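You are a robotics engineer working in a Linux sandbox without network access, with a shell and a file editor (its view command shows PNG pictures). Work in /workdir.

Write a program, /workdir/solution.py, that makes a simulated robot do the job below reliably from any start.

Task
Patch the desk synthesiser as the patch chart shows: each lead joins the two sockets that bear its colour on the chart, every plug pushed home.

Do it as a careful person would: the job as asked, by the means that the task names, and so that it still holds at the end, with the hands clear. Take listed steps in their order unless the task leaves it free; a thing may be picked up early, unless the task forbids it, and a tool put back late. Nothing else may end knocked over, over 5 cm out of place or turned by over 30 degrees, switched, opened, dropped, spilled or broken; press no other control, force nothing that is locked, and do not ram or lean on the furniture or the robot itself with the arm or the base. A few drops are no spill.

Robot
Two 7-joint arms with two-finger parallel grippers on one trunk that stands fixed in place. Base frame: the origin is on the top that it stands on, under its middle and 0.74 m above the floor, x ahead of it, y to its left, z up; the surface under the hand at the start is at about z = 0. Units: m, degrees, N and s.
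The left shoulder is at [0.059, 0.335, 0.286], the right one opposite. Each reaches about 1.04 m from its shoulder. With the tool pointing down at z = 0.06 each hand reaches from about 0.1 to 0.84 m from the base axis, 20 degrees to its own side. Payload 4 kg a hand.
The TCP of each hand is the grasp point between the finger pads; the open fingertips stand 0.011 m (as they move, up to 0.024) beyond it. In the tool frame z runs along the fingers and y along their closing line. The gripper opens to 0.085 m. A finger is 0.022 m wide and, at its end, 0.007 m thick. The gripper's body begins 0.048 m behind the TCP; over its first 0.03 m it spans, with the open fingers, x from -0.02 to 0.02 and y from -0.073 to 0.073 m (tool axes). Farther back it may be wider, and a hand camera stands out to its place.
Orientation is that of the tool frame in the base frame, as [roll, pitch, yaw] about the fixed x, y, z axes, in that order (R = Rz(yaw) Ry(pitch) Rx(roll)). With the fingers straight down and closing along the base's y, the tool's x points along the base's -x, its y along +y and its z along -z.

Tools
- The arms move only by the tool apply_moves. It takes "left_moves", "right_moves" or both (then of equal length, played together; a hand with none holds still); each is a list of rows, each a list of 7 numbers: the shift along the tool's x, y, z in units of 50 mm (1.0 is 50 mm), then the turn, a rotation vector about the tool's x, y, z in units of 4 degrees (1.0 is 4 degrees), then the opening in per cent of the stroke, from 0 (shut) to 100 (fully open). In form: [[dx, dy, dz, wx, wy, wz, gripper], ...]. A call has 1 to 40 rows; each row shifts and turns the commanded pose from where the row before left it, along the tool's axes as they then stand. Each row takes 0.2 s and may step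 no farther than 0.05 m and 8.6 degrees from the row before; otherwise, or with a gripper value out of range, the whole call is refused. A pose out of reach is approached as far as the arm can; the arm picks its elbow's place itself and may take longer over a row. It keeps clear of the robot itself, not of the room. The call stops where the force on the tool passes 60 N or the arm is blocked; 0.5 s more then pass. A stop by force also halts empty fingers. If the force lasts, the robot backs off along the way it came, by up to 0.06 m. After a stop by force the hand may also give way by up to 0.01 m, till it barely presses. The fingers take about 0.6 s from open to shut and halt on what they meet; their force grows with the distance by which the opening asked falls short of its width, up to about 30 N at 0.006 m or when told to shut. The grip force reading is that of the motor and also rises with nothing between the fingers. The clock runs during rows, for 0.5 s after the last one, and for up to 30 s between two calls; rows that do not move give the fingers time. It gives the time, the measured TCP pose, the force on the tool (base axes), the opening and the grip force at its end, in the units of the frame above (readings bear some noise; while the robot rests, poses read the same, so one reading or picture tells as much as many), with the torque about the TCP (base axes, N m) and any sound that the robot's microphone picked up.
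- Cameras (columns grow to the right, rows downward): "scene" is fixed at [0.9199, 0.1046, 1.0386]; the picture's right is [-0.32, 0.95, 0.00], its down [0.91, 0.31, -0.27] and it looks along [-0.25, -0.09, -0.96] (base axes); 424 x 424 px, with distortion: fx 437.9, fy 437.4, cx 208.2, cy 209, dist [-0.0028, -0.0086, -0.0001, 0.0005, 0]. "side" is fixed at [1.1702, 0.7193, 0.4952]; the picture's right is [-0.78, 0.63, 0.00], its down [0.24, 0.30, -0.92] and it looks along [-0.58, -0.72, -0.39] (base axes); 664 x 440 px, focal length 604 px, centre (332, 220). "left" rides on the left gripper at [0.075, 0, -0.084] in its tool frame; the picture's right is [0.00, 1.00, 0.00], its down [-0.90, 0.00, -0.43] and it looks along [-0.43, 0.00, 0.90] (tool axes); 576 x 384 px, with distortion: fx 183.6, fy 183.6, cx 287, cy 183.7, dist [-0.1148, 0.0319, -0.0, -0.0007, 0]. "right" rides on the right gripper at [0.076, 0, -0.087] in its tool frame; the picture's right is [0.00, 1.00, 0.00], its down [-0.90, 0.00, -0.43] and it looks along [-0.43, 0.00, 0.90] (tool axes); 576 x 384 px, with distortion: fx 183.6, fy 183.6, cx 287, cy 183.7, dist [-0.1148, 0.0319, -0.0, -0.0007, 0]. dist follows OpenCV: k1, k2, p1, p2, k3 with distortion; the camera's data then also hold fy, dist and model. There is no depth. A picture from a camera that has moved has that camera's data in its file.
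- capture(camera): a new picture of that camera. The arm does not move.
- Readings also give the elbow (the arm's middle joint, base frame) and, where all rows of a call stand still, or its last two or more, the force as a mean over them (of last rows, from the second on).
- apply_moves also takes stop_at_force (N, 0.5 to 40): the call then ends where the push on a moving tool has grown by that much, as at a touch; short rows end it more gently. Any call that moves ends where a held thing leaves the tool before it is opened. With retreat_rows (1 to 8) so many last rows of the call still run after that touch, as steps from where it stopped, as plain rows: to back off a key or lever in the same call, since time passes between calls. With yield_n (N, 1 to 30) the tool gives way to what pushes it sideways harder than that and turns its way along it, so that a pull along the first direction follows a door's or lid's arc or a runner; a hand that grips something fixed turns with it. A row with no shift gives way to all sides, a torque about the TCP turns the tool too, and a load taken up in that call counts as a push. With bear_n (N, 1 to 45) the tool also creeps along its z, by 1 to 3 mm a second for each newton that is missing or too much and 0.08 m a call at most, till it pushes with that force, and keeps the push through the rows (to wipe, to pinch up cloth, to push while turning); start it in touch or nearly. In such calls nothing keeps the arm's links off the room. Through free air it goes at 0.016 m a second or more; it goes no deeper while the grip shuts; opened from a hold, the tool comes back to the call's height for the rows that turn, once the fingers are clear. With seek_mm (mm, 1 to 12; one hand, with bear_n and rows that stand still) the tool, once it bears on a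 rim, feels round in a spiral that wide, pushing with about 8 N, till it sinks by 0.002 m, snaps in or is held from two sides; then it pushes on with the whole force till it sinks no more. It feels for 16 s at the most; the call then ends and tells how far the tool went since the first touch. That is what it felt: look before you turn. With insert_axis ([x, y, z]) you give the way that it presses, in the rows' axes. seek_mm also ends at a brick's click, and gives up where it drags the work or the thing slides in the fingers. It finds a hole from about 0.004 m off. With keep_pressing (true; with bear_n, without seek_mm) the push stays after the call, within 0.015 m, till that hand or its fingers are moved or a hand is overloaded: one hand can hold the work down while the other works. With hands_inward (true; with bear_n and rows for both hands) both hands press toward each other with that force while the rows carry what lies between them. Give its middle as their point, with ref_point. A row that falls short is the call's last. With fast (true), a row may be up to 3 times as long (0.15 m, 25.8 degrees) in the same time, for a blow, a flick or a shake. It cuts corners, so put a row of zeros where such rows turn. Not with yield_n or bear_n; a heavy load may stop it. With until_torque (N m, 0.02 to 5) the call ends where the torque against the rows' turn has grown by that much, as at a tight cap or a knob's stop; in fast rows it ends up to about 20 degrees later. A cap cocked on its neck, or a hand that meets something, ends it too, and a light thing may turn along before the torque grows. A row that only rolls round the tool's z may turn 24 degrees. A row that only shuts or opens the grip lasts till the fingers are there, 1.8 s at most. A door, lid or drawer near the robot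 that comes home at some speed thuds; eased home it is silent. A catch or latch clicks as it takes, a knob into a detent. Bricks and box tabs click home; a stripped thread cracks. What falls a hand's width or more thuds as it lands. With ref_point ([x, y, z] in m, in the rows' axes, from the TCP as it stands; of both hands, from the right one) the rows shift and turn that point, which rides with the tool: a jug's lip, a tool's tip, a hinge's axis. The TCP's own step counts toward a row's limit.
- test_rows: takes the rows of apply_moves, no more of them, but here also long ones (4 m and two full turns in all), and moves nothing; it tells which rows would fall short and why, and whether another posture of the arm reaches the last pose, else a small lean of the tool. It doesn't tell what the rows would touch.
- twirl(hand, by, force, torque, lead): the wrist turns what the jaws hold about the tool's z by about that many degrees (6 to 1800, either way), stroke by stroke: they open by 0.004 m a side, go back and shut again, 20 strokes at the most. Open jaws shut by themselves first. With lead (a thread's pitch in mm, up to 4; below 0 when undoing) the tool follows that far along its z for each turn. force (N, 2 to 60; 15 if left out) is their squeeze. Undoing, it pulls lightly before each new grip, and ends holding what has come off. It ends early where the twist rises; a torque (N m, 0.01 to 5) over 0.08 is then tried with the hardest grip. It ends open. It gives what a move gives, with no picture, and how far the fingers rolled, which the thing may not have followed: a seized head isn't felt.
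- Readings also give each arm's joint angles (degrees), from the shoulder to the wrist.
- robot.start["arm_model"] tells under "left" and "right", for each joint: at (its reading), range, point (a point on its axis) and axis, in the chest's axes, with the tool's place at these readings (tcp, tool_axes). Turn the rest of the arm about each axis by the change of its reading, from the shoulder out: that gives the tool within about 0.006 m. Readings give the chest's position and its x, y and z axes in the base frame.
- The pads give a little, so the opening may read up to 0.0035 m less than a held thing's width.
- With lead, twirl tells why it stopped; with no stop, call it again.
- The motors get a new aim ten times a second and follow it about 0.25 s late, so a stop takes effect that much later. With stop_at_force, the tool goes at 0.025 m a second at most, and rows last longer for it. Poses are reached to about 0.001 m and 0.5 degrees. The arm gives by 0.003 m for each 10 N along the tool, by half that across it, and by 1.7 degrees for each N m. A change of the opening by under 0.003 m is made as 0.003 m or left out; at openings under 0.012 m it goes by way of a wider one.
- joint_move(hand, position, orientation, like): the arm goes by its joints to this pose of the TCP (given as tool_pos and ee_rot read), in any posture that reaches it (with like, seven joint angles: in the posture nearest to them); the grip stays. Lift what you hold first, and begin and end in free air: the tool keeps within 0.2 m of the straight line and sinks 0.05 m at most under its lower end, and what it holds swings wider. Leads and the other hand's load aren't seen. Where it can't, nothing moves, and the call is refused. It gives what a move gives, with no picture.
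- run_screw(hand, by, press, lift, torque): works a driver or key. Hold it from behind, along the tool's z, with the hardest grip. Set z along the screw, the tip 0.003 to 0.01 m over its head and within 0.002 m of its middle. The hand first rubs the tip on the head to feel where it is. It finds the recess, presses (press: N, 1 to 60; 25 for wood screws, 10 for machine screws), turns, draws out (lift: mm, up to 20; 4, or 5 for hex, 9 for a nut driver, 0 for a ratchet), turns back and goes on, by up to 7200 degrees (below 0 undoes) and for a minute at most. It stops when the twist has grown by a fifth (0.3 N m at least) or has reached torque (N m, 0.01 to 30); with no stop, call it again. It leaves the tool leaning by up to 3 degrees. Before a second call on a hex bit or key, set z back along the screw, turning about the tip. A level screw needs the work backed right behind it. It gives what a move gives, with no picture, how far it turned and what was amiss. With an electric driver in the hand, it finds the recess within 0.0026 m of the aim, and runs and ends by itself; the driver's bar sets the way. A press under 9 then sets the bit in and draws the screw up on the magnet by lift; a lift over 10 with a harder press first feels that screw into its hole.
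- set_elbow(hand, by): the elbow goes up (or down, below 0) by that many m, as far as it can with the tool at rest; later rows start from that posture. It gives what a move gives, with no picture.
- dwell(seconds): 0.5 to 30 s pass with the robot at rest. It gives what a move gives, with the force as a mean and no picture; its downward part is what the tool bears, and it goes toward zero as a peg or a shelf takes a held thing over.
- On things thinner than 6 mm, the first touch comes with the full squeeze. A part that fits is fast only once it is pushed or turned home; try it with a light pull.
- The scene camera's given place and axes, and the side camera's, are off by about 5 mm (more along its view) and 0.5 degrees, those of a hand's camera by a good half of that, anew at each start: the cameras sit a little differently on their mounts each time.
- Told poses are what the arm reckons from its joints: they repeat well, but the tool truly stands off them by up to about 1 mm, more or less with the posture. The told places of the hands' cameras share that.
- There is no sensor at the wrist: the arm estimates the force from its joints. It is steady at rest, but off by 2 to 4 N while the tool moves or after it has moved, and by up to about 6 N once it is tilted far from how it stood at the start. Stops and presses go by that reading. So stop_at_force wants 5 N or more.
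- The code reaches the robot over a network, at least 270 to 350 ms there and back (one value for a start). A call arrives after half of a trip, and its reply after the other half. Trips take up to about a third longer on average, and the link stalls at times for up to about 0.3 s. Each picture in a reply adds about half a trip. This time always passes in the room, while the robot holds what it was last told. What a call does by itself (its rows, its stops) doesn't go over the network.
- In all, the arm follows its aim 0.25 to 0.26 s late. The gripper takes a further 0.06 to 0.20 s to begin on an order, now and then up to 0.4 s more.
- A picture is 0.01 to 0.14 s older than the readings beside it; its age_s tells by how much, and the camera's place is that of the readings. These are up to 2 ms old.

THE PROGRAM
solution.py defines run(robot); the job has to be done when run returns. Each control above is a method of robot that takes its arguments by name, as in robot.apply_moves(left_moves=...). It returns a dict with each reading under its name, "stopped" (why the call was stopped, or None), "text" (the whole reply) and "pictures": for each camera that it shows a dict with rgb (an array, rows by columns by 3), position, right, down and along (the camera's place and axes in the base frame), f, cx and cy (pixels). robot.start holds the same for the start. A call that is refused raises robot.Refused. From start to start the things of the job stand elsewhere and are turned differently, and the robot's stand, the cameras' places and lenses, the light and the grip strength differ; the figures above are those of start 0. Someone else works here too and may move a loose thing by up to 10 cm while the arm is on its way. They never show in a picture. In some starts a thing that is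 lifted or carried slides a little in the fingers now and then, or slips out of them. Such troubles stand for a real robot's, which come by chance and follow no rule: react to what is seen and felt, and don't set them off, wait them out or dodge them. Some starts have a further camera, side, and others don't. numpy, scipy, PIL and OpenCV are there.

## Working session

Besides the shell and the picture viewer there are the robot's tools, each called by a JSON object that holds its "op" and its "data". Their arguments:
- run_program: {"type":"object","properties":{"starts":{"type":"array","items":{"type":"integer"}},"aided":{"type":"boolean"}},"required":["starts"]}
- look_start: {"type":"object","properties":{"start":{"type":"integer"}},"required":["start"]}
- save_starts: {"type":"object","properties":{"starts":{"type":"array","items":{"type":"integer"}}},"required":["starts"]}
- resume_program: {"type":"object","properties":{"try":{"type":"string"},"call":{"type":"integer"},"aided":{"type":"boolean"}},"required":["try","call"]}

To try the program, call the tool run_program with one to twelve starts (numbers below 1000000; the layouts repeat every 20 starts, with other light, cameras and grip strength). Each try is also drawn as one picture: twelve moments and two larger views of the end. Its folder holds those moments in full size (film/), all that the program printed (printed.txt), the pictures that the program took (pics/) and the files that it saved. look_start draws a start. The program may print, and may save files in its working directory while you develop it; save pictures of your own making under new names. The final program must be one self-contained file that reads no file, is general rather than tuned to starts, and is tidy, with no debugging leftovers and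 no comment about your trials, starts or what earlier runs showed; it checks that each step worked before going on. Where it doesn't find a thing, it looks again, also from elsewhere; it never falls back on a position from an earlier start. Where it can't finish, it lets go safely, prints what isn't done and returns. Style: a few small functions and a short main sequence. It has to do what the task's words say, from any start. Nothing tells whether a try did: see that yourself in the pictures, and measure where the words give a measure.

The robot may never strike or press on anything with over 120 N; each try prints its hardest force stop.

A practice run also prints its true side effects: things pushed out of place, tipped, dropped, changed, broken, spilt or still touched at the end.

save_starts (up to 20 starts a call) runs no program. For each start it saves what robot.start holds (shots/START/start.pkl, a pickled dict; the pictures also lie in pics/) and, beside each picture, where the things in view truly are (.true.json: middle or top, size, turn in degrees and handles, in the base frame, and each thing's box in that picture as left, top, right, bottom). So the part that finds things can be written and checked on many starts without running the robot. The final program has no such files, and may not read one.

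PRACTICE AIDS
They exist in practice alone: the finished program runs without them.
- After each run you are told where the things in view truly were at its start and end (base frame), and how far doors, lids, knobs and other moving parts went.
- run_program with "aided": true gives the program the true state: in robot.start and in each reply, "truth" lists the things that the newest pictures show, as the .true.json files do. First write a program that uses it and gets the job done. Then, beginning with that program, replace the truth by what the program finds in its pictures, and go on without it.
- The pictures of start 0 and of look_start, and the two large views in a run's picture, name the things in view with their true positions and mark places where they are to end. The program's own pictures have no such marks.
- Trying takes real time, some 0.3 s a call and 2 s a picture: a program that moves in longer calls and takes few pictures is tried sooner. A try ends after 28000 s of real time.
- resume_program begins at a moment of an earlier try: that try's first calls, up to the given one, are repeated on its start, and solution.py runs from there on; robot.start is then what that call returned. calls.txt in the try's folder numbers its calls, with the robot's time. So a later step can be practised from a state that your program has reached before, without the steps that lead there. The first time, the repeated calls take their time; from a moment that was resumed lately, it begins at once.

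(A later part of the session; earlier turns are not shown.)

```bash
cd /workdir && cat src/a_head.py src/e_rig.py src/f_desk.py
```

```text
"""Patch the desk synthesiser as its patch chart shows.

Each lead is lifted by one plug so that the other dangles. The hands take the
dangling plugs in turn, tip down, and then push them home one after the other.
Lengths are in metres. A plug's pose is (centre, unit vector toward its tip).
"""
import contextlib
import copy
import itertools

import cv2
import numpy as np
from scipy.ndimage import gaussian_filter, maximum_filter
from scipy.optimize import least_squares, minimize
from scipy.spatial.distance import cdist
from scipy.spatial.transform import Rotation

UP = np.array([0.0, 0.0, 1.0])
SIDE = {"left": 1, "right": -1}
OTHER = {"left": "right", "right": "left"}
HUES = {"red": 0, "orange": 25, "yellow": 49, "green": 129, "blue": 222, "purple": 275}

# The synthesiser's own frame: x toward its front, origin under the middle socket.
PANEL, NUT = 0.052, 0.0025
PLACES = [(row, column) for row in range(3) for column in range(5)]
SOCKETS = np.array([[0.041 * (r - 1), 0.0546 * (c - 2), PANEL] for r, c in PLACES])
KNOBS = np.array([[-0.078, 0.0546 * (c - 2), PANEL + 0.008] for c in range(5)])
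CHART_SLANT = np.radians(60)


class Trouble(Exception):
    """A step did not work out."""


class Shortfall(Trouble):
    """A hand did not get where it was sent."""


# ---------------------------------------------------------------- geometry

def unit(v):
    return np.asarray(v, float) / np.linalg.norm(v)


def turn(rotation_vector):
    return Rotation.from_rotvec(rotation_vector).as_matrix()


def heading(angle):
    return np.array([np.cos(angle), np.sin(angle), 0.0])


def frame(z, x):
    """Axes, as columns, with z as given and x as near to the given one as can be."""
    z = unit(z)
    x = unit(x - z * np.dot(x, z))
    return np.stack([x, np.cross(z, x), z], axis=1)


def to_base(stand, points):
    """From the frame of a thing that stands at (x, y, z, yaw) to the base frame."""
    return np.asarray(points) @ turn(UP * stand[3]).T + stand[:3]


def from_base(stand, points):
    return (np.asarray(points) - stand[:3]) @ turn(UP * stand[3])


def lattice(xs, ys, zs):
    return np.stack(np.meshgrid(xs, ys, zs, indexing="ij"), axis=-1).reshape(-1, 3)


# ---------------------------------------------------------------- pictures

class View:
    """A white-balanced picture with the place and lens of its camera."""

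    def __init__(self, camera, picture):
        self.camera = camera
        self.place = np.array(picture["position"], float)
        self.axes = frame(picture["along"], np.array(picture["right"], float))
        self.focal = np.array([picture["f"], picture.get("fy") or picture["f"]])
        self.centre = np.array([picture["cx"], picture["cy"]])
        self.dist = np.zeros(5) if picture.get("dist") is None else picture["dist"]
        rgb = picture["rgb"].astype(np.float32)
        top, low = rgb.max(axis=2), rgb.min(axis=2)
        pale = (top - low < 0.3 * top) & (top < 250)
        white = np.median(rgb[pale & (low >= np.percentile(low[pale], 60))], axis=0)
        self.rgb = rgb / white
        self.grey = self.rgb.min(axis=2)

    def shifted(self, error):
        """The same picture from a camera shifted and turned along its own axes."""
        view = copy.copy(self)
        view.place = self.place + self.axes @ error[:3]
        view.axes = self.axes @ turn(error[3:6])
        return view

    def within(self, stand):
        """The same picture with its camera's place given in the frame of a thing."""
        view = copy.copy(self)
        view.place, view.axes = from_base(stand, self.place), turn(-UP * stand[3]) @ self.axes
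        return view

    def project(self, points):
        local = (points - self.place) @ self.axes
        depth = np.maximum(local[..., 2], 1e-3)
        x, y = local[..., 0] / depth, local[..., 1] / depth
        k1, k2, p1, p2, k3 = self.dist
        r2 = np.minimum(x * x + y * y, 5.0)
        gain = 1 + r2 * (k1 + r2 * (k2 + r2 * k3))
        bent = np.stack([x * gain + 2 * p1 * x * y + p2 * (r2 + 2 * x * x),
                         y * gain + 2 * p2 * x * y + p1 * (r2 + 2 * y * y)], axis=-1)
        return np.where((r2 < 5.0)[..., None], bent * self.focal + self.centre, -1e3)

    def sample(self, image, points, outside=np.nan):
        """The image's values where these points are seen."""
        pixels = self.project(points).astype(np.float32).reshape(-1, 2)
        count = len(pixels)
        pixels = np.resize(pixels, (count // 512 + 1, 512, 2))
        values = cv2.remap(image, pixels, None, cv2.INTER_LINEAR, borderValue=(outside,) * 4)
        return values.reshape(-1, *image.shape[2:])[:count].reshape(points.shape[:-1] + image.shape[2:])


def hue_gap(rgb, colour):
    """Degrees of hue between each pixel and a lead's colour."""
    hue = cv2.cvtColor(rgb, cv2.COLOR_RGB2HSV)[..., 0]
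    return np.abs((hue - HUES[colour] + 180) % 360 - 180)


# ---------------------------------------------------------------- arms

# The elbows are kept swung outward from their highest place, away from each other and from the joints' ends.
SWIVEL, USUAL_JOINTS = np.radians(50), [-62, 39, -78, 78, 38, 92, 83]
WRIST, FOREARM, UPPER_ARM = 0.31, 0.314, 0.421


def leaning(azimuth, lean):
    """Tool axes with the camera toward the azimuth and the wrist leaning that way by lean."""
    return frame(-np.cos(lean) * UP - np.sin(lean) * heading(azimuth), heading(azimuth))


def backward(hand, swing):
    """The azimuth back toward the robot, swung by so many degrees to the hand's own side."""
    return np.pi - SIDE[hand] * np.radians(swing)


def drawn_back(pose, way):
    return pose[0] - way * pose[1][:, 2], pose[1]


def close_to(pose, other, reach):
    """Whether two poses lie within reach of each other and are turned nearly alike."""
    return np.linalg.norm(pose[0] - other[0]) < reach and np.allclose(pose[1], other[1], atol=4 * reach)


def tilt_and_roll(hand, axes):
    """Tool axes as a tilt from straight down and the camera's azimuth, counted the way the wrist can turn."""
    tilt = Rotation.align_vectors([axes[:, 2]], [-UP])[0].as_rotvec()
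    x, y, _ = axes[:, 0] @ turn(tilt)
    return np.r_[tilt, SIDE[hand] * ((SIDE[hand] * np.arctan2(y, x) - 1.4) % (2 * np.pi) + 1.4)]


def between(hand, start, goal, parts):
    """Poses at these parts of the way from one pose to another."""
    first, last = tilt_and_roll(hand, start[1]), tilt_and_roll(hand, goal[1])
    angles = first + np.outer(parts, last - first)
    return [(start[0] + part * (goal[0] - start[0]), turn(angle[:3]) @ leaning(angle[3], 0))
            for part, angle in zip(parts, angles)]


def hand_balls(half_gap):
    """The hand's outline as balls (x, y, z, radius) in the tool frame."""
    pair = [(x, half_gap + 0.004, z, 0.005) for x in (-0.006, 0.006) for z in (0.019, 0.006)]
    pair += [(0, half_gap + 0.009, -0.012, 0.012), (0, half_gap / 2 + 0.028, -0.036, 0.018),
             (0, 0.048, -0.062, 0.021), (0.055, 0.028, -0.157, 0.022)]
    middle = [(0.078, 0, -0.09, 0.025), (0.045, 0, -0.115, 0.025), (-0.04, 0, -0.09, 0.028)]
    middle += [(0, 0, z, 0.045) for z in np.arange(-0.095, -0.33, -0.04)]
    return np.array(pair + [(x, -y, z, r) for x, y, z, r in pair] + middle)


def elbow_axes(hand, shoulder, pose):
    """Axes of the circle on which the elbow can swing: upward, outward and from the shoulder to the wrist."""
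    top, _, line = frame(drawn_back(pose, WRIST)[0] - shoulder, UP).T
    return top, SIDE[hand] * np.cross(top, line), line


def arm_strain(hand, shoulder, pose):
    """How awkward a pose is for the arm (0 is easy, over 1 is not to be tried), and its links as balls."""
    wrist = drawn_back(pose, WRIST)[0]
    span = np.linalg.norm(wrist - shoulder)
    top, outward, line = elbow_axes(hand, shoulder, pose)
    along = np.clip((UPPER_ARM ** 2 - FOREARM ** 2 + span ** 2) / (2 * span), -UPPER_ARM, UPPER_ARM)
    out = np.cos(SWIVEL) * top + np.sin(SWIVEL) * outward
    elbow = shoulder + along * line + np.sqrt(UPPER_ARM ** 2 - along ** 2) * out
    forearm = frame(wrist - elbow, -out)
    ahead, back = pose[1][:, 2] @ forearm, -forearm[:, 2] @ pose[1]
    twist, bend = np.degrees([np.arctan2(SIDE[hand] * ahead[1], ahead[0]), np.arccos(ahead[2])])
    wound = 350 - np.degrees(SIDE[hand] * tilt_and_roll(hand, pose[1])[3]) - twist
    roll = wound + 180 - (np.degrees(np.arctan2(SIDE[hand] * back[1], back[0])) + wound) % 360
    excess = np.array([(abs(twist) - 125) / 45, (roll - 135) / 35, (-roll - 20) / 60, (bend - 97) / 18,
                       (20 - bend) / 15, (span - 0.66) / 0.055, (0.36 - span) / 0.08])
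    links = np.vstack([np.linspace(shoulder, elbow, 8), np.linspace(elbow, wrist, 7)])
    return np.sum(np.maximum(excess, 0) ** 2), np.c_[links, np.full(len(links), 0.05)]


class Rig:
    """The robot's hands and cameras, moved by poses (position, axes) in the base frame."""

    def __init__(self, robot):
        self.robot, self.last = robot, robot.start
        self.cameras = [name for name in ("scene", "side") if name in robot.start["pictures"]]
        self.opening = {hand: 100 for hand in SIDE}
        self.held = {hand: None for hand in SIDE}
        self.slipped, self.snapped = set(), False
        self.bent = {hand: np.zeros(3) for hand in SIDE}  # how far each hand is held back from its aim
        self.goals, self.unlucky = {}, []  # the last goal of each hand, and those that led to trouble
        self.first = {hand: (View(hand, robot.start["pictures"][hand]), self.pose(hand)) for hand in SIDE}
        self.mount = {hand: np.zeros(6) for hand in SIDE}
        self.model, self.chest = robot.start["arm_model"], np.array(robot.start["chest position"])
        self.shoulder = {hand: self.model[hand]["point"][1] + self.chest for hand in SIDE}

    def pose(self, hand):
        return (np.array(self.last[hand + "_tool_pos"]),
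                Rotation.from_euler("xyz", self.last[hand + "_ee_rot"], degrees=True).as_matrix())

    def width(self, hand):
        return self.last[hand + "_gripper_width"]

    def force(self, hand):
        return np.array(self.last[hand + "_contact_force"])

    def look(self, camera):
        view = View(camera, self.robot.capture(camera=camera)["pictures"][camera])
        return view.shifted(self.mount[camera]) if camera in SIDE else view

    def tool_in(self, view):
        """The pose of the tool that carries a view's camera, in the frame of that view."""
        first, (position, axes) = self.first[view.camera]
        first = first.shifted(self.mount[view.camera])
        change = view.axes @ first.axes.T
        return view.place + change @ (position - first.place), change @ axes

    def take_in(self, reply):
        """Keep a reply's readings, and notice fingers that have closed on the cable or on nothing."""
        self.last = reply
        self.snapped |= "snap" in reply["text"]
        lost = [hand for hand in SIDE
                if self.held[hand] and self.width(hand) < (0.001 if hand in self.slipped else 0.0075)]
        for hand in lost:
            self.slipped.add(hand)
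            if self.width(hand) < 0.001:
                self.held[hand] = None
        if lost:
            raise Trouble(f"the plug slipped in the {' and '.join(lost)} hand")
        if reply["stopped"]:
            self.bent = {hand: np.zeros(3) for hand in SIDE}
            raise Trouble(f"a move was stopped: {reply['stopped']}")

    def play(self, rows):
        self.take_in(self.robot.apply_moves(**{hand + "_moves": rows[hand] for hand in rows}))

    def wait(self, seconds):
        self.take_in(self.robot.dwell(seconds=seconds))

    def grip(self, hand, opening):
        self.opening[hand], self.held[hand] = opening, None
        self.slipped.discard(hand)
        self.play({hand: [[0, 0, 0, 0, 0, 0, opening]]})

    def nudge(self, hand, shifts):
        """Shift the commanded position row by row, whatever the hand bears on."""
        position, axes = self.pose(hand)
        self.play({hand: [[*step, 0, 0, 0, self.opening[hand]] for step in (np.array(shifts) @ axes / 0.05).tolist()]})
        self.bent[hand] += position + np.sum(shifts, axis=0) - self.pose(hand)[0]

    def relax(self, hand):
        self.nudge(hand, [-self.bent[hand] / 2] * 2)

    def swivel(self, hand, pose=None, elbow=None):
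        """The elbow's swivel, and by how much the elbow has to rise to have the usual one."""
        if pose is None:
            pose, elbow = self.pose(hand), self.last[hand + "_elbow"]
        top, outward, _ = elbow_axes(hand, self.shoulder[hand], pose)
        high, wide = (elbow - self.shoulder[hand]) @ np.transpose([top, outward])
        return np.arctan2(wide, high), top[2] * (np.hypot(wide, high) * np.cos(SWIVEL) - high)

    def trim(self, hand):
        swivel, rise = self.swivel(hand)
        if swivel > 0.15 and abs(swivel - SWIVEL) > 0.17:
            self.take_in(self.robot.set_elbow(hand=hand, by=float(rise)))

    def at_ease(self, hand):
        """Whether the shoulder, the elbow and the wrist all bend the usual way."""
        joints = self.last[hand + "_joint angles"]
        return min(joints[1], joints[5], self.swivel(hand)[0] - 0.15) > 0

    def steady_for(self, hand, path):
        """The index up to which the tool can follow a path before the elbow has swung far."""
        points, axes = self.model[hand]["point"] + self.chest, np.array(self.model[hand]["axis"])
        turns = np.radians(np.subtract(self.last[hand + "_joint angles"], self.model[hand]["at"]))
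        for index, (here, there) in enumerate(zip(path, path[1:] + path[-1:])):
            for k, angle in enumerate(turns):
                rotation = turn(angle * axes[k]).T
                points[k:], axes[k:] = points[k] + (points[k:] - points[k]) @ rotation, axes[k:] @ rotation
            if index > 1 and abs(self.swivel(hand, here, points[3])[0] - self.swivel(hand)[0]) > 0.3:
                return index - 1
            step = np.r_[there[0] - here[0], Rotation.from_matrix(there[1] @ here[1].T).as_rotvec()]
            turns = np.linalg.pinv(np.c_[np.cross(axes, here[0] - points), axes].T, 0.005) @ step
        return len(path) - 1

    def unwind(self, hand, pose):
        """Go to a pose in free air by the joints, into the arm's usual posture."""
        angles = Rotation.from_matrix(pose[1]).as_euler("xyz", degrees=True)
        self.take_in(self.robot.joint_move(hand=hand, position=pose[0].tolist(), orientation=angles.tolist(),
                                           like=USUAL_JOINTS))
        self.trim(hand)

    def lift(self, hand, height):
        """Lift a hand slowly to a height, or till something holds it back. Gives the pull on it."""
        (position, axes), before = self.pose(hand), self.force(hand)
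        poses = [(np.r_[position[:2], z], axes) for z in np.linspace(position[2], height, 21)]
        reply = self.robot.apply_moves(**{hand + "_moves": self.rows(hand, poses)}, stop_at_force=6)
        self.take_in({**reply, "stopped": None} if "as much as was asked" in str(reply["stopped"]) else reply)
        pull = self.force(hand) - before
        self.trim(hand)
        return pull

    def rows(self, hand, poses):
        return [[*((b[0] - a[0]) @ a[1] / 0.05).tolist(),
                 *(Rotation.from_matrix(a[1].T @ b[1]).as_rotvec(degrees=True) / 4).tolist(),
                 self.opening[hand]] for a, b in zip(poses, poses[1:])]

    def reaches(self, route):
        """Whether the arms can go, from the posture that they have, through these goals one after the other."""
        paths = {hand: [self.pose(hand)] for hand in route[0]}
        for goals, hand in itertools.product(route, paths):
            paths[hand] += between(hand, paths[hand][-1], goals[hand], np.arange(1, 11) / 10)
        reply = self.robot.test_rows(**{hand + "_moves": self.rows(hand, paths[hand]) for hand in paths})
        return "fall short" not in reply["text"]

    def glide(self, goals, speed):
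        """Take hands straight to their goals, starting and ending gently."""
        count, starts = 2, {hand: (self.pose(hand)[0] + self.bent[hand], self.pose(hand)[1]) for hand in goals}
        for hand, (position, axes) in goals.items():
            change = tilt_and_roll(hand, axes) - tilt_and_roll(hand, starts[hand][1])
            angle = np.degrees(np.linalg.norm(change[:3]) + abs(change[3]))
            count = max(count, np.linalg.norm(position - starts[hand][0]) / min(speed, 0.245) / 0.2, angle / 8.4)
            self.bent[hand] = np.zeros(3)
        parts = (1 - np.cos(np.linspace(0, np.pi, int(np.ceil(count * np.pi / 2)) + 1))) / 2
        rows = {hand: self.rows(hand, between(hand, starts[hand], goals[hand], parts)) for hand in goals}
        for first in range(0, len(parts) - 1, 40):
            self.play({hand: rows[hand][first:first + 40] for hand in rows})
        for hand in goals:
            if not close_to(starts[hand], goals[hand], 0.04):
                self.trim(hand)
        if any(np.linalg.norm(self.pose(hand)[0] - goals[hand][0]) > 0.012 for hand in goals):
            raise Shortfall("a hand did not get where it was sent")

    def move(self, goals, speed=0.2):
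        """Take hands to their goals, halting on the way where an elbow has to be put back."""
        self.goals.update(goals)
        for _ in range(5):
            paths = {hand: between(hand, self.pose(hand), goals[hand], np.linspace(0, 1, 25)) for hand in goals}
            halt = min(self.steady_for(hand, paths[hand]) for hand in goals)
            if halt == 24:
                break
            note("halt", halt)  # DEV
            self.glide({hand: paths[hand][halt] for hand in goals}, speed)
        self.glide(goals, speed)


# ---------------------------------------------------------------- keeping clear

# The leads that are in stand as arches; a hand at this height passes over them.
OVER_ARCHES = 0.27


def box_gap(points, low, high):
    return np.linalg.norm(np.maximum(np.maximum(low - points, points - high), 0), axis=-1)


def crowding(gaps, radii):
    """A penalty that passes 1 where balls come within a few millimetres of something."""
    return np.sum(2 * np.maximum(1 - (gaps - radii) / np.minimum(0.7 * radii, 0.02), 0) ** 2)


class Desk:
    """What is known of the job: where the synthesiser and the chart stand, and what is plugged in."""

    def __init__(self, synth, chart):
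        self.synth, self.chart = synth, chart
        self.stands = {}  # the synthesiser's stand as each arm reckons it
        self.patches, self.seated, self.doubtful = {}, set(), set()

    def colour_in(self, index):
        """The colour of the plug that is seated in a socket, or None."""
        return next((colour for colour, pair in self.patches.items() if index in self.seated & set(pair)), None)

    def gaps(self, points):
        """Distance from each point to the table, the synthesiser, the plugs in it and the chart."""
        local, board = from_base(self.synth, points), from_base(self.chart, points)
        gaps = [points[:, 2] + 0.006, box_gap(local, [-0.12, -0.15, 0], [0.075, 0.15, PANEL])]
        gaps += [box_gap(local, knob - 0.008, knob + 0.008) for knob in KNOBS]
        gaps += [box_gap(local, SOCKETS[k] - 0.005, SOCKETS[k] + [0.005, 0.005, 0.05]) for k in self.seated]
        face = board @ [np.sin(CHART_SLANT), 0, np.cos(CHART_SLANT)]
        gaps += [box_gap(np.c_[board, face], [-0.18, -0.215, 0, -1], [0.005, 0.215, 0.265, 0.003])]
        return np.min(gaps, axis=0)

    def under(self, points):
        """The height of the table or the panel at these places."""
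        return PANEL * (box_gap(from_base(self.synth, points)[..., :2], [-0.12, -0.15], [0.075, 0.15]) == 0)

    def hides(self, view, point):
        """Whether the chart or the synthesiser stands between the camera and the point."""
        return (self.gaps(np.linspace(point + 0.01 * UP, view.place, 200)) == 0).sum() > 1


def azimuth(desk, hand, swing):
    """The way a hand leans over the panel: toward its back, and by swing to the hand's own side."""
    return desk.synth[3] + backward(hand, swing)


def facing(rig, hand):
    """The azimuth toward which a hand leans now."""
    x, y, _ = rig.pose(hand)[1][:, 0]
    return np.arctan2(y, x)


def body(rig, hand, pose, opening=None):
    """Strain and balls of a hand and its arm at a pose."""
    strain, links = arm_strain(hand, rig.shoulder[hand], pose)
    balls = hand_balls(max(0.005, 0.000425 * (rig.opening[hand] if opening is None else opening)))
    return strain, np.vstack([np.c_[balls[:, :3] @ pose[1].T + pose[0], balls[:, 3]], links])


def cost(rig, desk, goals, opening=None):
    """Strain, crowding and past trouble with these hands at their goals and any other where it is."""
    poses = {hand: goals.get(hand) or rig.pose(hand) for hand in SIDE}
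    bodies = {hand: body(rig, hand, poses[hand], opening if hand in goals else None) for hand in SIDE}
    left, right = (position - np.outer(np.linspace(0, 0.3, 16), axes[:, 2]) for position, axes in poses.values())
    total = (max(0.11 - cdist(left, right).min(), 0) / 0.015) ** 2
    for hand in goals:
        (strain, balls), others = bodies[hand], bodies[OTHER[hand]][1]
        gaps = (cdist(balls[:, :3], others[:, :3]) - others[:, 3]).min(axis=1) - 0.015
        total += strain + crowding(np.minimum(gaps, desk.gaps(balls[:, :3])), balls[:, 3])
    return total + 0.6 * sum(hand in goals and close_to(goals[hand], pose, 0.04) for hand, pose in rig.unlucky)


def easiest(rig, desk, routes, opening=None):
    """The index of the best route, a list of goals for the hands, that is clear and in reach. Earlier ones are preferred."""
    costs = [max([0.2] + [cost(rig, desk, goals, opening) for goals in route]) + 0.4 * k / len(routes)
             for k, route in enumerate(routes)]
    for k in np.argsort(costs)[:25]:
        note("formation", round(costs[k], 2), int(k), len(routes))  # DEV
        if costs[k] < 4 and rig.reaches(routes[k]):
            return k
    raise Shortfall("no way for the hands is clear")


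def take_up(rig, desk, routes, speed=0.2):
    """Go to the first goals of the easiest route."""
    rig.move(routes[easiest(rig, desk, routes)][0], speed)


def visit(rig, desk, hand, poses, floor=0.0):
    """Go to the easiest of these poses."""
    travel(rig, desk, hand, poses[easiest(rig, desk, [[{hand: pose}] for pose in poses])], floor)


def lift_clear(rig, hand, height):
    """Lift a hand out of the cables.

    If one hangs on a finger, the hand stands upright over its pull to shed it. If the arm
    can't go straight up, the hand shifts toward where the arm has more room.
    """
    for attempt in range(8):
        pull = rig.lift(hand, height) if rig.pose(hand)[0][2] < height - 0.015 else 0 * UP
        position, axes = rig.pose(hand)
        if position[2] > height - 0.015:
            return
        note("snag", hand, pull, position)  # DEV
        if np.linalg.norm(pull) > 3.5:
            shift = 0.05 * pull * [1, 1, 0] / max(np.linalg.norm(pull), 6) - 0.01 * UP
            rig.move({hand: (position + shift, leaning(facing(rig, hand), 0))}, 0.08)
        elif attempt:
            shift = 0.025 * attempt * unit([0.55 - position[0], 0.1 * SIDE[hand] - position[1], 0]) + 0.01 * UP
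            rig.move({hand: (position + shift, axes)}, 0.08)
    raise Trouble("something holds the hand back")


def travel(rig, desk, hand, goal, floor=0.0, speed=0.25):
    """Go to a pose straight, or by way of the lowest level above floor that is clear."""
    if desk.seated:
        floor = max(floor, OVER_ARCHES)
        lift_clear(rig, hand, OVER_ARCHES)
    start, routes = rig.pose(hand), []
    for level in [floor] + [z for z in (0.16, 0.24, 0.34) if z > floor]:
        stops = [(p + UP * max(level - p[2], 0), axes) for p, axes in (start, goal)]
        worst = max(cost(rig, desk, {hand: pose}) for pose in between(hand, *stops, np.linspace(0.1, 0.9, 9)))
        routes.append((max(worst, 0.8) + level, stops))
    for stop in min(routes, key=lambda route: route[0])[1] + [goal]:
        if not close_to(stop, rig.pose(hand), 0.007):
            rig.move({hand: stop}, speed)


def rest_pose(hand):
    return np.array([0.48, 0.5 * SIDE[hand], 0.34]), leaning(np.pi + 1.5 * SIDE[hand], 0)


def settle_arm(rig, hand):
    """Bring an arm whose hand is high in free air to rest in its usual posture."""
    try:
        rig.unwind(hand, rest_pose(hand))
    except rig.robot.Refused:
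        wrist_straight = rest_pose(hand)[0], leaning(np.pi, 0.8)
        with contextlib.suppress(Shortfall):
            rig.move({hand: wrist_straight})
        rig.unwind(hand, wrist_straight)
        rig.move({hand: rest_pose(hand)})


def park(rig, desk, hand):
    if not close_to(rig.pose(hand), rest_pose(hand), 0.01):
        with contextlib.suppress(Shortfall):
            travel(rig, desk, hand, rest_pose(hand), floor=OVER_ARCHES)
    if not (rig.at_ease(hand) and close_to(rig.pose(hand), rest_pose(hand), 0.02)):
        note("settle", hand, rig.last[hand + "_joint angles"])  # DEV
        lift_clear(rig, hand, OVER_ARCHES + 0.05)
        settle_arm(rig, hand)


# ---------------------------------------------------------------- survey

def vantage_views(rig):
    """Pictures of the whole desk: from the fixed cameras, then from each hand held high."""
    for camera in rig.cameras:
        yield rig.look(camera)
    for x, hand in itertools.product((0.5, 0.58), SIDE):
        rig.move({hand: (np.array([x, 0.1 * SIDE[hand], 0.34]), leaning(np.pi + 1.3 * SIDE[hand], -0.15))})
        view = rig.look(hand)
        rig.move({hand: rest_pose(hand)})
        yield view


def find_desk(rig):
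    """Find the synthesiser and the chart, and read the chart."""
    synth = chart = patches = None
    for view in vantage_views(rig):
        if synth is None:
            likeness, stand = find_thing(view, SYNTH_PATTERN)
            synth = stand if likeness > 0.75 else None
        if patches is None:
            likeness, chart = find_thing(view, CHART_PATTERN)
            patches = read_chart(view, chart) if likeness > 0.75 else None
        if synth is not None and patches:
            desk = Desk(synth, chart)
            desk.patches = patches
            return desk
    raise Trouble("the synthesiser or its chart can't be made out")


def calibrate(rig, desk, hand):
    """Look at the sockets from several sides to learn how the hand's camera sits."""
    side, views = SIDE[hand], []
    for x, y, z, swing, lean in ((0.0, 0.11, 0.17, -75, -10), (0.0, 0.06, 0.15, -45, 5), (0.04, 0.07, 0.15, -10, 5),
                                 (0.02, 0.05, 0.16, 10, 25), (0.02, -0.02, 0.13, 25, 35)):
        visit(rig, desk, hand, [(to_base(desk.synth, [x, side * y, z]),
                                 leaning(azimuth(desk, hand, swing + extra), np.radians(lean)))
                                for extra in (0, -15, 15, -30, 30)])
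        rig.wait(0.5)
        views.append(rig.look(hand))
    rig.mount[hand], desk.stands[hand] = fit_mount(views, desk.synth)
    desk.synth = np.mean(list(desk.stands.values()), axis=0)
    note("mount", hand, rig.mount[hand], desk.stands[hand])  # DEV
    park(rig, desk, hand)


def search_synth(desk, views):
    """The shift and turn of the synthesiser that best explain the bare sockets and seated plugs in these views."""
    step, spare, half = 0.002, 50, 120
    span = np.arange(-half, half + 1) * step
    maps = {colour: 0 for colour in map(desk.colour_in, range(len(SOCKETS)))}
    for view, colour in itertools.product(views, maps):
        if colour:
            barrel = view.sample(tint(view, colour), lattice(span, span, PANEL + np.array([0.008, 0.016, 0.024])), 0)
            maps[colour] += barrel.reshape(len(span), len(span), -1).min(axis=2)
        else:
            likeness = maximum_filter(match_nut(view, PANEL * UP, half * step, step / 4), 7)[::4, ::4]
            maps[colour] += np.clip(4 * (likeness - 0.5), 0, 1)
    found = []
    for yaw in np.radians(np.arange(-36, 36.5, 1)):
        corners = np.rint(SOCKETS @ turn(UP * yaw).T / step).astype(int) + half - spare
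        score = sum(maps[desk.colour_in(k)][i:i + 2 * spare + 1, j:j + 2 * spare + 1]
                    for k, (i, j, _) in enumerate(corners))
        i, j = np.unravel_index(score.argmax(), score.shape)
        found.append((score[i, j], (i - spare) * step, (j - spare) * step, yaw))
    _, x, y, yaw = max(found)
    note("search", max(found))  # DEV
    return np.r_[turn(UP * desk.synth[3]) @ [x, y, 0], yaw]


def follow_synth(desk, views):
    """Check that the sockets are where they were, and find them anew if the synthesiser has been moved."""
    def placed(change):
        return [view.within(desk.stands[view.camera] + change) for view in views]

    def count(change):
        return sum(len(spot_sockets(view, 0.002)[0]) for view in placed(change))
    in_place = count(0)
    if in_place < 3 * len(views):
        change = search_synth(desk, placed(0))
        for reach in (0.006, 0.002):
            spotted = [spot_sockets(view, reach) for view in placed(change)]
            change += solve(lambda x: np.concatenate(list(map(socket_misfit, placed(change + x), spotted))),
                            [0.003, 0.003, 1e-5, 0.02])
        note("follow", in_place, count(change), change)  # DEV
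        if count(change) >= max(in_place + 2, 3):
            desk.synth = desk.synth + change
            desk.stands = {hand: stand + change for hand, stand in desk.stands.items()}


def survey(rig):
    rig.move({hand: (rig.pose(hand)[0] * [1, 1, 0] + 0.35 * UP, rig.pose(hand)[1]) for hand in SIDE})
    for hand in SIDE:
        rig.trim(hand)
        if not rig.at_ease(hand):
            settle_arm(rig, hand)
    rig.move({hand: rest_pose(hand) for hand in SIDE})
    desk = find_desk(rig)
    for hand in SIDE:
        calibrate(rig, desk, hand)
    return desk
```

```bash
cd /workdir && cat src/g_pick.py src/h_hand.py src/j_job.py
```

```text
# ---------------------------------------------------------------- picking a lead up

LEVEL_DIRECTIONS = np.array([heading(angle) for angle in np.radians(np.arange(0, 360, 10))])


def lying_plugs(view, desk, colour, middle, reach, least):
    """Plugs of this colour that lie on the table or the panel within reach of middle."""
    span = np.arange(-reach, reach, 0.002)
    centres = lattice(span + middle[0], span + middle[1], [BARREL])
    centres[:, 2] += desk.under(centres)
    return [plug for score, plug in search_plugs([view], colour, centres, LEVEL_DIRECTIONS)
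            if score > least and not desk.hides(view, plug[0])]


def hands_for(desk, point):
    """Both hands, the one on the point's side of the synthesiser first."""
    return sorted(SIDE, key=lambda hand: -SIDE[hand] * from_base(desk.synth, point)[1])


def look_down(rig, desk, point):
    """A picture from straight above a point, or None if neither hand gets there."""
    for hand in hands_for(desk, point):
        park(rig, desk, OTHER[hand])
        poses = []
        for swing, lean, height in itertools.product((-90, -60, -120, -30, 0), (0, 0.25), (0.2, 0.27)):
            axes = leaning(azimuth(desk, hand, swing), lean)
            poses.append((point + height * UP - axes @ [0.075, 0, -0.085], axes))
        with contextlib.suppress(Shortfall):
            visit(rig, desk, hand, poses, floor=0.15)
            return rig.look(hand)
    return None


def likely_places(rig, desk, colour):
    """Places to look for a lead: where the fixed cameras show its colour, then all round the synthesiser."""
    for camera in rig.cameras:
        yield from (plug[0] for plug in lying_plugs(rig.look(camera), desk, colour, desk.synth, 0.5, 0.5)[:3])
    for y, x in itertools.product((-0.25, 0.25, -0.1, 0.1, -0.42), (0.06, -0.1)):
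        yield to_base(desk.synth, [x, y, 0])


def clutter(view, plug, back):
    """The share of the fingers' way, at so far back from a lying plug's centre, that other cables take up."""
    across = np.cross(UP, plug[1])
    strip = np.arange(0.008, 0.021, 0.001) - 0.003 * bool(back)
    way = lattice(np.arange(-0.014, 0.01, 0.002) - back, np.r_[-strip, strip], [0])
    rgb = view.sample(view.rgb, plug[0] + way @ [plug[1], across, UP], 0)
    return np.mean(np.ptp(rgb, axis=1) > 0.35 * rgb.max(axis=1) + 0.02)


def hold_for(lean, depth, level):
    """A plug's pose in the tool frame, at this many degrees to the fingers.

    Its axis runs depth inside a corner of the pads, and that corner lies at level along the plug.
    """
    axis = np.array([np.sin(np.radians(lean)), 0, np.cos(np.radians(lean))])
    inward = np.cross([0, np.sign(lean), 0], axis)
    return np.array([-0.011 * np.sign(lean), 0, 0.024]) + depth * inward - level * axis, axis


def pinch_pose(plug, lean, back):
    """The tool pose that pinches a lying plug or its cable, the fingertips just touching what it lies on."""
    centre, axis = hold_for(lean, BARREL, np.interp(abs(lean), [40, 90], [-0.006, -0.013]) - back)
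    axes = frame(plug[1], -UP) @ frame(axis, UP).T
    return plug[0] - axes @ centre, axes


def best_pinch(rig, desk, view, plugs):
    """The easiest way to pinch one of the plugs: (hand, plug, lean, back).

    Held at 40 degrees a plug can go straight in. Its cable is taken only where the plug is hemmed in.
    """
    options, leans = [], ((40, 0), (65, 1), (90, 1), (-90, 1.2), (-65, 1.4))
    ways = [(lean, 0, dislike) for lean, dislike in leans]
    ways += [(lean, back, 2.5 + 10 * back) for lean in (90, -90) for back in (0.04, 0.055)]
    for hand, plug, (lean, back, dislike) in itertools.product(SIDE, plugs, ways):
        position, axes = pinch_pose(plug, lean, back)
        effort = max(cost(rig, desk, {hand: (position + rise * UP, axes), OTHER[hand]: rest_pose(OTHER[hand])}, 30)
                     for rise in (0, 0.25))
        effort += dislike + 20 * clutter(view, plug, back) + 1.2 * (hand != view.camera)
        options.append((effort, hand, plug, lean, back))
    note("best", min(o[0] for o in options), len(plugs))  # DEV
    return min(options, key=lambda option: option[0])[1:]


def close_on_plug(rig, hand, hold, thinnest=0.008):
    """Shut the fingers. Tells if they got a plug's barrel, or something down to thinnest; if not, they open again."""
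    opening = rig.opening[hand]
    rig.grip(hand, 0)
    if not thinnest < rig.width(hand) < 0.0115:
        rig.grip(hand, opening)
        return False
    rig.held[hand] = hold
    if rig.width(hand) < 0.008:
        rig.slipped.add(hand)
    return True


def pinch(rig, desk, colour, hand, plug, lean, back):
    """Close in on a lying plug, check that it is still there, grip it and lift it."""
    position, axes = pinch_pose(plug, lean, back)
    rig.opening[hand] = 22 if back else 30
    park(rig, desk, OTHER[hand])
    travel(rig, desk, hand, (position + 0.035 * UP, axes), floor=0.1)
    view = rig.look(hand)
    plug, agree = fit_plug([view], colour, plug, UP, [0.003, 0.0002, 0.003, 0.15, 0.01],
                           [(rig.tool_in(view), rig.width(hand))])
    note("pinch", colour, hand, plug[0], plug[1], agree, lean, back, barrel_end(view, colour, plug))  # DEV
    if min(agree) < 8:
        raise Trouble("the plug is no longer where it lay")
    position, axes = pinch_pose(plug, lean, back)
    rig.move({hand: (position + 0.008 * UP, axes)})
    rig.move({hand: (position, axes)}, 0.02)
    rig.wait(0.5)
    position, axes = rig.pose(hand)
    hold = (plug[0] - position) @ axes * [1, 0, 1], unit(plug[1] @ axes * [1, 0, 1])
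    if not close_on_plug(rig, hand, hold, 0.0015 if back else 0.008):
        raise Trouble("the plug was not gripped")
    rig.move({hand: (position + 0.02 * UP, axes)}, 0.05)
    lift_clear(rig, hand, 0.3)


def carry(rig, desk, hand, goal):
    """Carry a dangling lead, high enough to clear the synthesiser if that is on the way."""
    crossing = desk.under(np.linspace(rig.pose(hand)[0], goal[0], 20)).any()
    travel(rig, desk, hand, goal, floor=0.41 if crossing else 0.3, speed=0.15)


def pick_up(rig, desk, colour):
    """Find a lead and lift it by one plug."""
    for hand in SIDE:
        park(rig, desk, hand)
    for place in likely_places(rig, desk, colour):
        view = look_down(rig, desk, place)
        plugs = view and lying_plugs(view, desk, colour, place, 0.16, 0.65)[:2]
        if plugs:
            return pinch(rig, desk, colour, *best_pinch(rig, desk, view, plugs))
    raise Trouble("the lead can't be found")


# ---------------------------------------------------------------- taking the plugs tip down

# A plug goes in with the hand leaning, so that its cable passes clear of the hand.
TAKING_HOLD = hold_for(44, 0.008, -0.008)
PUSHING_HOLD = hold_for(40, 0.012, -0.011)
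TAKING_SWINGS = (50, 35, 65, 20, 80, 0)
HANGING_DIRECTIONS = np.array([np.sin(tilt) * heading(angle) - np.cos(tilt) * UP for tilt in np.arange(0, 1.3, 0.18)
                               for angle in np.linspace(0, 2 * np.pi, 1 + int(28 * np.sin(tilt)), endpoint=False)])


def tool_for(plug, toward, hold):
    """The tool pose, leaning toward an azimuth, at which a plug held like this has the given pose."""
    axes = frame(plug[1], heading(toward)) @ frame(hold[1], np.array([1.0, 0, 0])).T
    return plug[0] - axes @ hold[0], axes


def well_held(rig, hand):
    """Whether the pin can be set into a socket without the fingers or the camera meeting the panel."""
    if not rig.held[hand] or hand in rig.slipped:
        return False
    centre, axis = rig.held[hand]
    lowest = (np.array([0.011, 0, 0.024]) - centre) @ axis
    return 28 < np.degrees(np.arctan2(axis[0], axis[2])) < 54 and -0.002 < lowest < 0.014


def dangle(rig, holder, spot, axes):
    """The holder's pose, with these axes, from which the free plug hangs at a spot."""
    centre, way = (axes @ part for part in rig.held[holder])
    return spot + 0.07 * unit(way * [1, 1, 0]) + (0.252 + 0.058 * way[2]) * UP - centre, axes


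def viewing_poses(taker, spot):
    """Poses from which a hand sees a dangling plug from different sides."""
    toward = backward(taker, 50)
    aside = heading(toward - SIDE[taker] * np.pi / 2)
    return [(spot + back * heading(toward) + shift * aside + rise * UP, leaning(toward, 0.6))
            for back, shift, rise in ((0.04, 0.11, 0.09), (0.07, 0, 0.08), (0.1, 0.07, 0.04))]


def abreast(place):
    """Goals for the two hands, level with each other, high on either side of a place."""
    return [{hand: (place * [1, 1, 0] + [forward, 0.065 * SIDE[hand], OVER_ARCHES],
                    leaning(backward(hand, 30) + np.radians(skew), lean)) for hand in SIDE}
            for forward, lean, skew in itertools.product((0, 0.05), (0.65, 0.45), (0, 20, -20, 40, -40))]


def side_by_side(rig, desk, place):
    take_up(rig, desk, [[goals] for goals in abreast(place)], 0.15)


def plan_hand_over(rig, desk, holder):
    """Where the free plug is to hang, over the bare table if both arms reach it there, and the holder's pose."""
    taker, options = OTHER[holder], []
    places = ((0.26, 0.16, 0), (0.22, 0.16, 0.2), (-0.24, 0.16, 0.6), (0, 0.24, 0.8))
    for x, (y, z, dislike) in itertools.product((-0.04, 0, -0.08), places):
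        spot = to_base(desk.synth, [x, SIDE[holder] * y, z])
        poses = viewing_poses(taker, spot)[:2] + [tool_for((spot, -UP), backward(taker, 50), TAKING_HOLD)]
        least = max(0.4, min(cost(rig, desk, goals, 0) for goals in abreast(spot)))
        for swing, lean in itertools.product((18, 0, -15), (0.3, 0.1)):
            above = dangle(rig, holder, spot, leaning(backward(holder, swing), lean))
            effort = max(cost(rig, desk, {holder: above, taker: pose}, 50) for pose in poses)
            options.append((max(effort, least) + dislike, spot, above))
    note("spot", holder, min(o[0] for o in options), divmod(int(np.argmin([o[0] for o in options])), 6))  # DEV
    return min(options, key=lambda option: option[0])[1:]


def drop_plug(rig, desk, taker, spot, above):
    """Bring the taker's plug under the holder, with some slack left in the cable, and let go of it."""
    toward = backward(taker, 50)
    axes = leaning(toward, 0.7)
    rise = 0.035 + 0.045 * (1 + (axes @ rig.held[taker][1])[2]) + 0.02 * len(rig.slipped)
    take_up(rig, desk, [[{OTHER[taker]: above, taker: (spot + [aside, SIDE[taker] * aside, rise], axes)}]
                        for aside in (0, 0.015, 0.03, 0.045)], 0.15)
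    rig.grip(taker, 50)
    rig.move({taker: (rig.pose(taker)[0] + 0.06 * heading(toward) + max(0.07 - rise, 0) * UP, axes)})
    rig.wait(3)


def let_dangle(rig, desk, holder):
    """Let the other plug hang free from the holder. Gives the spot where it hangs."""
    taker, (spot, above) = OTHER[holder], plan_hand_over(rig, desk, holder)
    if rig.held[taker]:
        side_by_side(rig, desk, np.mean([rig.pose(hand)[0] for hand in SIDE], axis=0))
        side_by_side(rig, desk, spot)
        drop_plug(rig, desk, taker, spot, above)
    else:
        park(rig, desk, taker)
        carry(rig, desk, holder, above)
        travel(rig, desk, taker, viewing_poses(taker, spot)[0], floor=OVER_ARCHES)
    return spot


def find_dangling(rig, hand, colour, spot):
    """Look at the dangling plug from two sides. Gives its pose and the views."""
    views, span = [], np.arange(-0.09, 0.09, 0.003)
    centres = spot + lattice(span, span, span[10:])
    for pose in viewing_poses(hand, spot):
        rig.move({hand: pose})
        views.append(rig.look(hand))
        for other in views[-2::-1]:
            found = search_plugs([views[-1], other], colour, centres, HANGING_DIRECTIONS)
            if found: note("dangling", found[0][0], found[0][1][0] - spot, found[0][1][1])  # DEV
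            if found and found[0][0] > 0.5:
                return found[0][1], [other, views[-1]]
    raise Trouble("the dangling plug can't be seen")


def turn_kink(rig, desk, holder, plug):
    """Turn the holder about a plug that hangs askew, till that points a way in which it can be taken."""
    taker, (position, axes), routes = OTHER[holder], rig.pose(holder), []
    for angle, swing in itertools.product(sorted(range(-150, 151, 25), key=abs), TAKING_SWINGS):
        spin = turn(np.radians(angle) * UP)
        taking = tool_for((plug[0], spin @ plug[1]), backward(taker, swing), TAKING_HOLD)
        routes.append([{holder: (plug[0] + spin @ (position - plug[0]), spin @ axes), taker: pose}
                       for pose in viewing_poses(taker, plug[0])[:2] + [drawn_back(taking, 0.03), taking]])
    take_up(rig, desk, routes, 0.1)
    rig.wait(2)


def take_dangling(rig, desk, hand, colour, plug, views):
    """Close in on a dangling plug from the side that suits the arm, look once more and grip it."""
    def taking(toward, back):
        position, axes = tool_for(plug, toward, TAKING_HOLD)
        return {hand: (position + back * frame(plug[1], heading(toward))[:, 0], axes)}
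    sides = [backward(hand, swing) for swing in TAKING_SWINGS]
    for back in (0.03, 0):
        plug, agree = fit_plug(views, colour, plug, heading(sides[0]), [0.003, 0.003, 0.003, 0.15, 0.15])
        note("take", hand, plug[0], plug[1], agree)  # DEV
        sides = [sides[easiest(rig, desk, [[taking(toward, back), taking(toward, 0)] for toward in sides])]]
        rig.move(taking(sides[0], back), 0.05 + 3 * back)
        if back:
            views.append(rig.look(hand))
    if not close_on_plug(rig, hand, TAKING_HOLD):
        rig.move({hand: drawn_back(rig.pose(hand), 0.06)})
        raise Trouble("the dangling plug was missed")


def hand_over(rig, desk, holder, colour):
    """Let the other plug dangle from the holder and take it, anew if need be, with the other hand."""
    taker = OTHER[holder]
    if not rig.held[taker]:
        rig.opening[taker] = 50
    spot = let_dangle(rig, desk, holder)
    plug, views = find_dangling(rig, taker, colour, spot)
    if plug[1][2] > -0.87:
        turn_kink(rig, desk, holder, plug)
        plug, views = find_dangling(rig, taker, colour, plug[0])
    take_dangling(rig, desk, taker, colour, plug, views)
    side_by_side(rig, desk, spot)


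def take_both(rig, desk, colour):
    """Go on until each hand holds one of the lead's plugs well."""
    if not any(rig.held.values()):
        pick_up(rig, desk, colour)
    while not all(well_held(rig, hand) for hand in SIDE):
        holder = max(SIDE, key=lambda hand: (well_held(rig, hand), bool(rig.held[hand]), hand not in rig.slipped))
        hand_over(rig, desk, holder, colour)


# ---------------------------------------------------------------- the job

def working_order(patches):
    """Front sockets first, so that the hands don't lean over plugs that are already in."""
    def in_the_way(first, later):
        return sum((PLACES[a][0] < PLACES[b][0]) * max(2 - abs(PLACES[a][1] - PLACES[b][1]), 0)
                   for a in patches[first] for b in patches[later])
    return min(itertools.permutations(sorted(patches, key=lambda colour: -sum(patches[colour]))),
               key=lambda order: sum(in_the_way(*pair) for pair in itertools.combinations(order, 2)))


def sockets_of(desk, colour):
    """The socket that each hand serves."""
    return dict(zip(("right", "left"), sorted(desk.patches[colour], key=lambda k: PLACES[k][::-1])))


def back_off(rig):
    """Open the empty hands and lift both clear of whatever they bear on."""
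    for hand in SIDE:
        position, axes = rig.pose(hand)
        if not rig.held[hand] and (position[2] < 0.2 or not rig.opening[hand]):
            let_go(rig, hand)
        elif position[2] < 0.16:
            rig.move({hand: (position + 0.02 * UP, axes)}, 0.03)
            lift_clear(rig, hand, 0.19)


def ease_arms(rig, desk):
    """Unwind an arm that has got into an odd posture, unless it alone holds the lead."""
    for hand in SIDE:
        if not rig.at_ease(hand) and (rig.held[OTHER[hand]] or not rig.held[hand]):
            let_go(rig, hand)
            park(rig, desk, hand)


def patch(rig, desk, colour):
    """Take a lead from whatever state it is in to having both plugs home."""
    sockets = sockets_of(desk, colour)
    ease_arms(rig, desk)
    for hand, index in sockets.items():
        if index in desk.doubtful and not rig.held[hand]:
            pull_out(rig, desk, hand, index)
        desk.doubtful.discard(index)
    for hand, index in sockets.items():
        if index in desk.seated and sockets[OTHER[hand]] not in desk.seated and not well_held(rig, OTHER[hand]):
            pull_out(rig, desk, hand, index)
    waiting = [hand for hand, index in sockets.items() if index not in desk.seated]
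    if len(waiting) == 2:
        take_both(rig, desk, colour)
        side_by_side(rig, desk, to_base(desk.synth, np.mean(SOCKETS[desk.patches[colour]], axis=0) - [0.02, 0, 0]))
    for hand in waiting:
        inspect(rig, desk, hand, colour, sockets[hand])
    for hand in reversed(waiting):
        plug_in(rig, desk, hand, colour, sockets[hand])
    rig.look(rig.cameras[-1])  # DEV


def lay_down(rig, desk, hand):
    """Lay a dangling lead on the table beside the synthesiser, drawing it out so that it misses the hand."""
    routes = []
    for y, x, swing in itertools.product((-0.28, 0.25), (0, 0.04), (0, 30, -30, 60, -60)):
        spot = to_base(desk.synth, [x, y, 0.04])
        position, axes = dangle(rig, hand, spot, leaning(azimuth(desk, hand, swing), 0))
        routes.append([{hand: (position, axes)}, {hand: (np.r_[2 * position[:2] - spot[:2], 0.055], axes)}])
    high, low = routes[easiest(rig, desk, routes)]
    carry(rig, desk, hand, high[hand])
    rig.move(low, 0.1)
    let_go(rig, hand)


def set_aside(rig, desk, colour):
    """Put away a lead that can't be patched, unless one of its plugs is in."""
    back_off(rig)
    ease_arms(rig, desk)
    for hand in sorted(SIDE, key=SIDE.get):
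        if rig.held[hand] and not desk.seated.intersection(desk.patches[colour]):
            if rig.held[OTHER[hand]]:
                let_dangle(rig, desk, hand)
            park(rig, desk, OTHER[hand])
            lay_down(rig, desk, hand)


def persist(rig, tries, step, *arguments):
    """Carry out a step, and after any trouble back off and take it up again. Gives its result, or None."""
    rig.unlucky = []
    for attempt in range(tries):
        try:
            if attempt:
                back_off(rig)
            return step(rig, *arguments)
        except (Trouble, rig.robot.Refused) as trouble:
            print(f"{step.__name__}: {trouble}")
            rig.unlucky += rig.goals.items()
            note("TROUBLE", step.__name__, trouble, rig.last["clock"])  # DEV
    return None


def looks_home(view, desk, index):
    """Whether a plug's colour reaches down to its socket's nut."""
    slide = barrel_end(view, desk.colour_in(index), (SOCKETS[index] + (SHOULDER + NUT) * UP, -UP))
    return slide is not None and abs(slide) < 0.002


def review(rig, desk):
    """Look at the plugs from the side, and push once more on any that isn't seen twice to be home."""
    sightings = dict.fromkeys(desk.seated, 0)
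    for (x, y, swing), hand in itertools.product(((0.0, 0.15, 45), (-0.05, 0.06, 10), (0.06, 0.17, 60)), SIDE):
        if min(sightings.values(), default=2) >= 2:
            break
        park(rig, desk, OTHER[hand])
        visit(rig, desk, hand, [(to_base(desk.synth, [x, SIDE[hand] * y, z]), leaning(azimuth(desk, hand, swing + extra), lean))
                                for lean in (0.6, 0.4) for z in (0.22, 0.25) for extra in (0, -15, 15, -30, -50)], OVER_ARCHES)
        view = rig.look(hand)
        follow_synth(desk, [view])
        view = align(view, desk.stands[hand])
        note("review", hand, [round(1000 * (barrel_end(view, desk.colour_in(k), (SOCKETS[k] + SHOULDER * UP, -UP)) or 0.099), 1) for k in sorted(desk.seated)])  # DEV
        for index in sightings:
            sightings[index] += looks_home(view, desk, index)
    for colour in desk.patches:
        for hand, index in sockets_of(desk, colour).items():
            if sightings.get(index, 2) < 2:
                note("TROUBLE press again", colour, hand)  # DEV
                press_again(rig, desk, hand, index)


def withdraw(rig, desk):
    for hand in SIDE:
        if rig.held[hand]:
            let_go(rig, hand)
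    for hand in SIDE:
        park(rig, desk, hand)


def unfinished(desk):
    return [colour for colour in working_order(desk.patches) if not desk.seated.issuperset(desk.patches[colour])]
```

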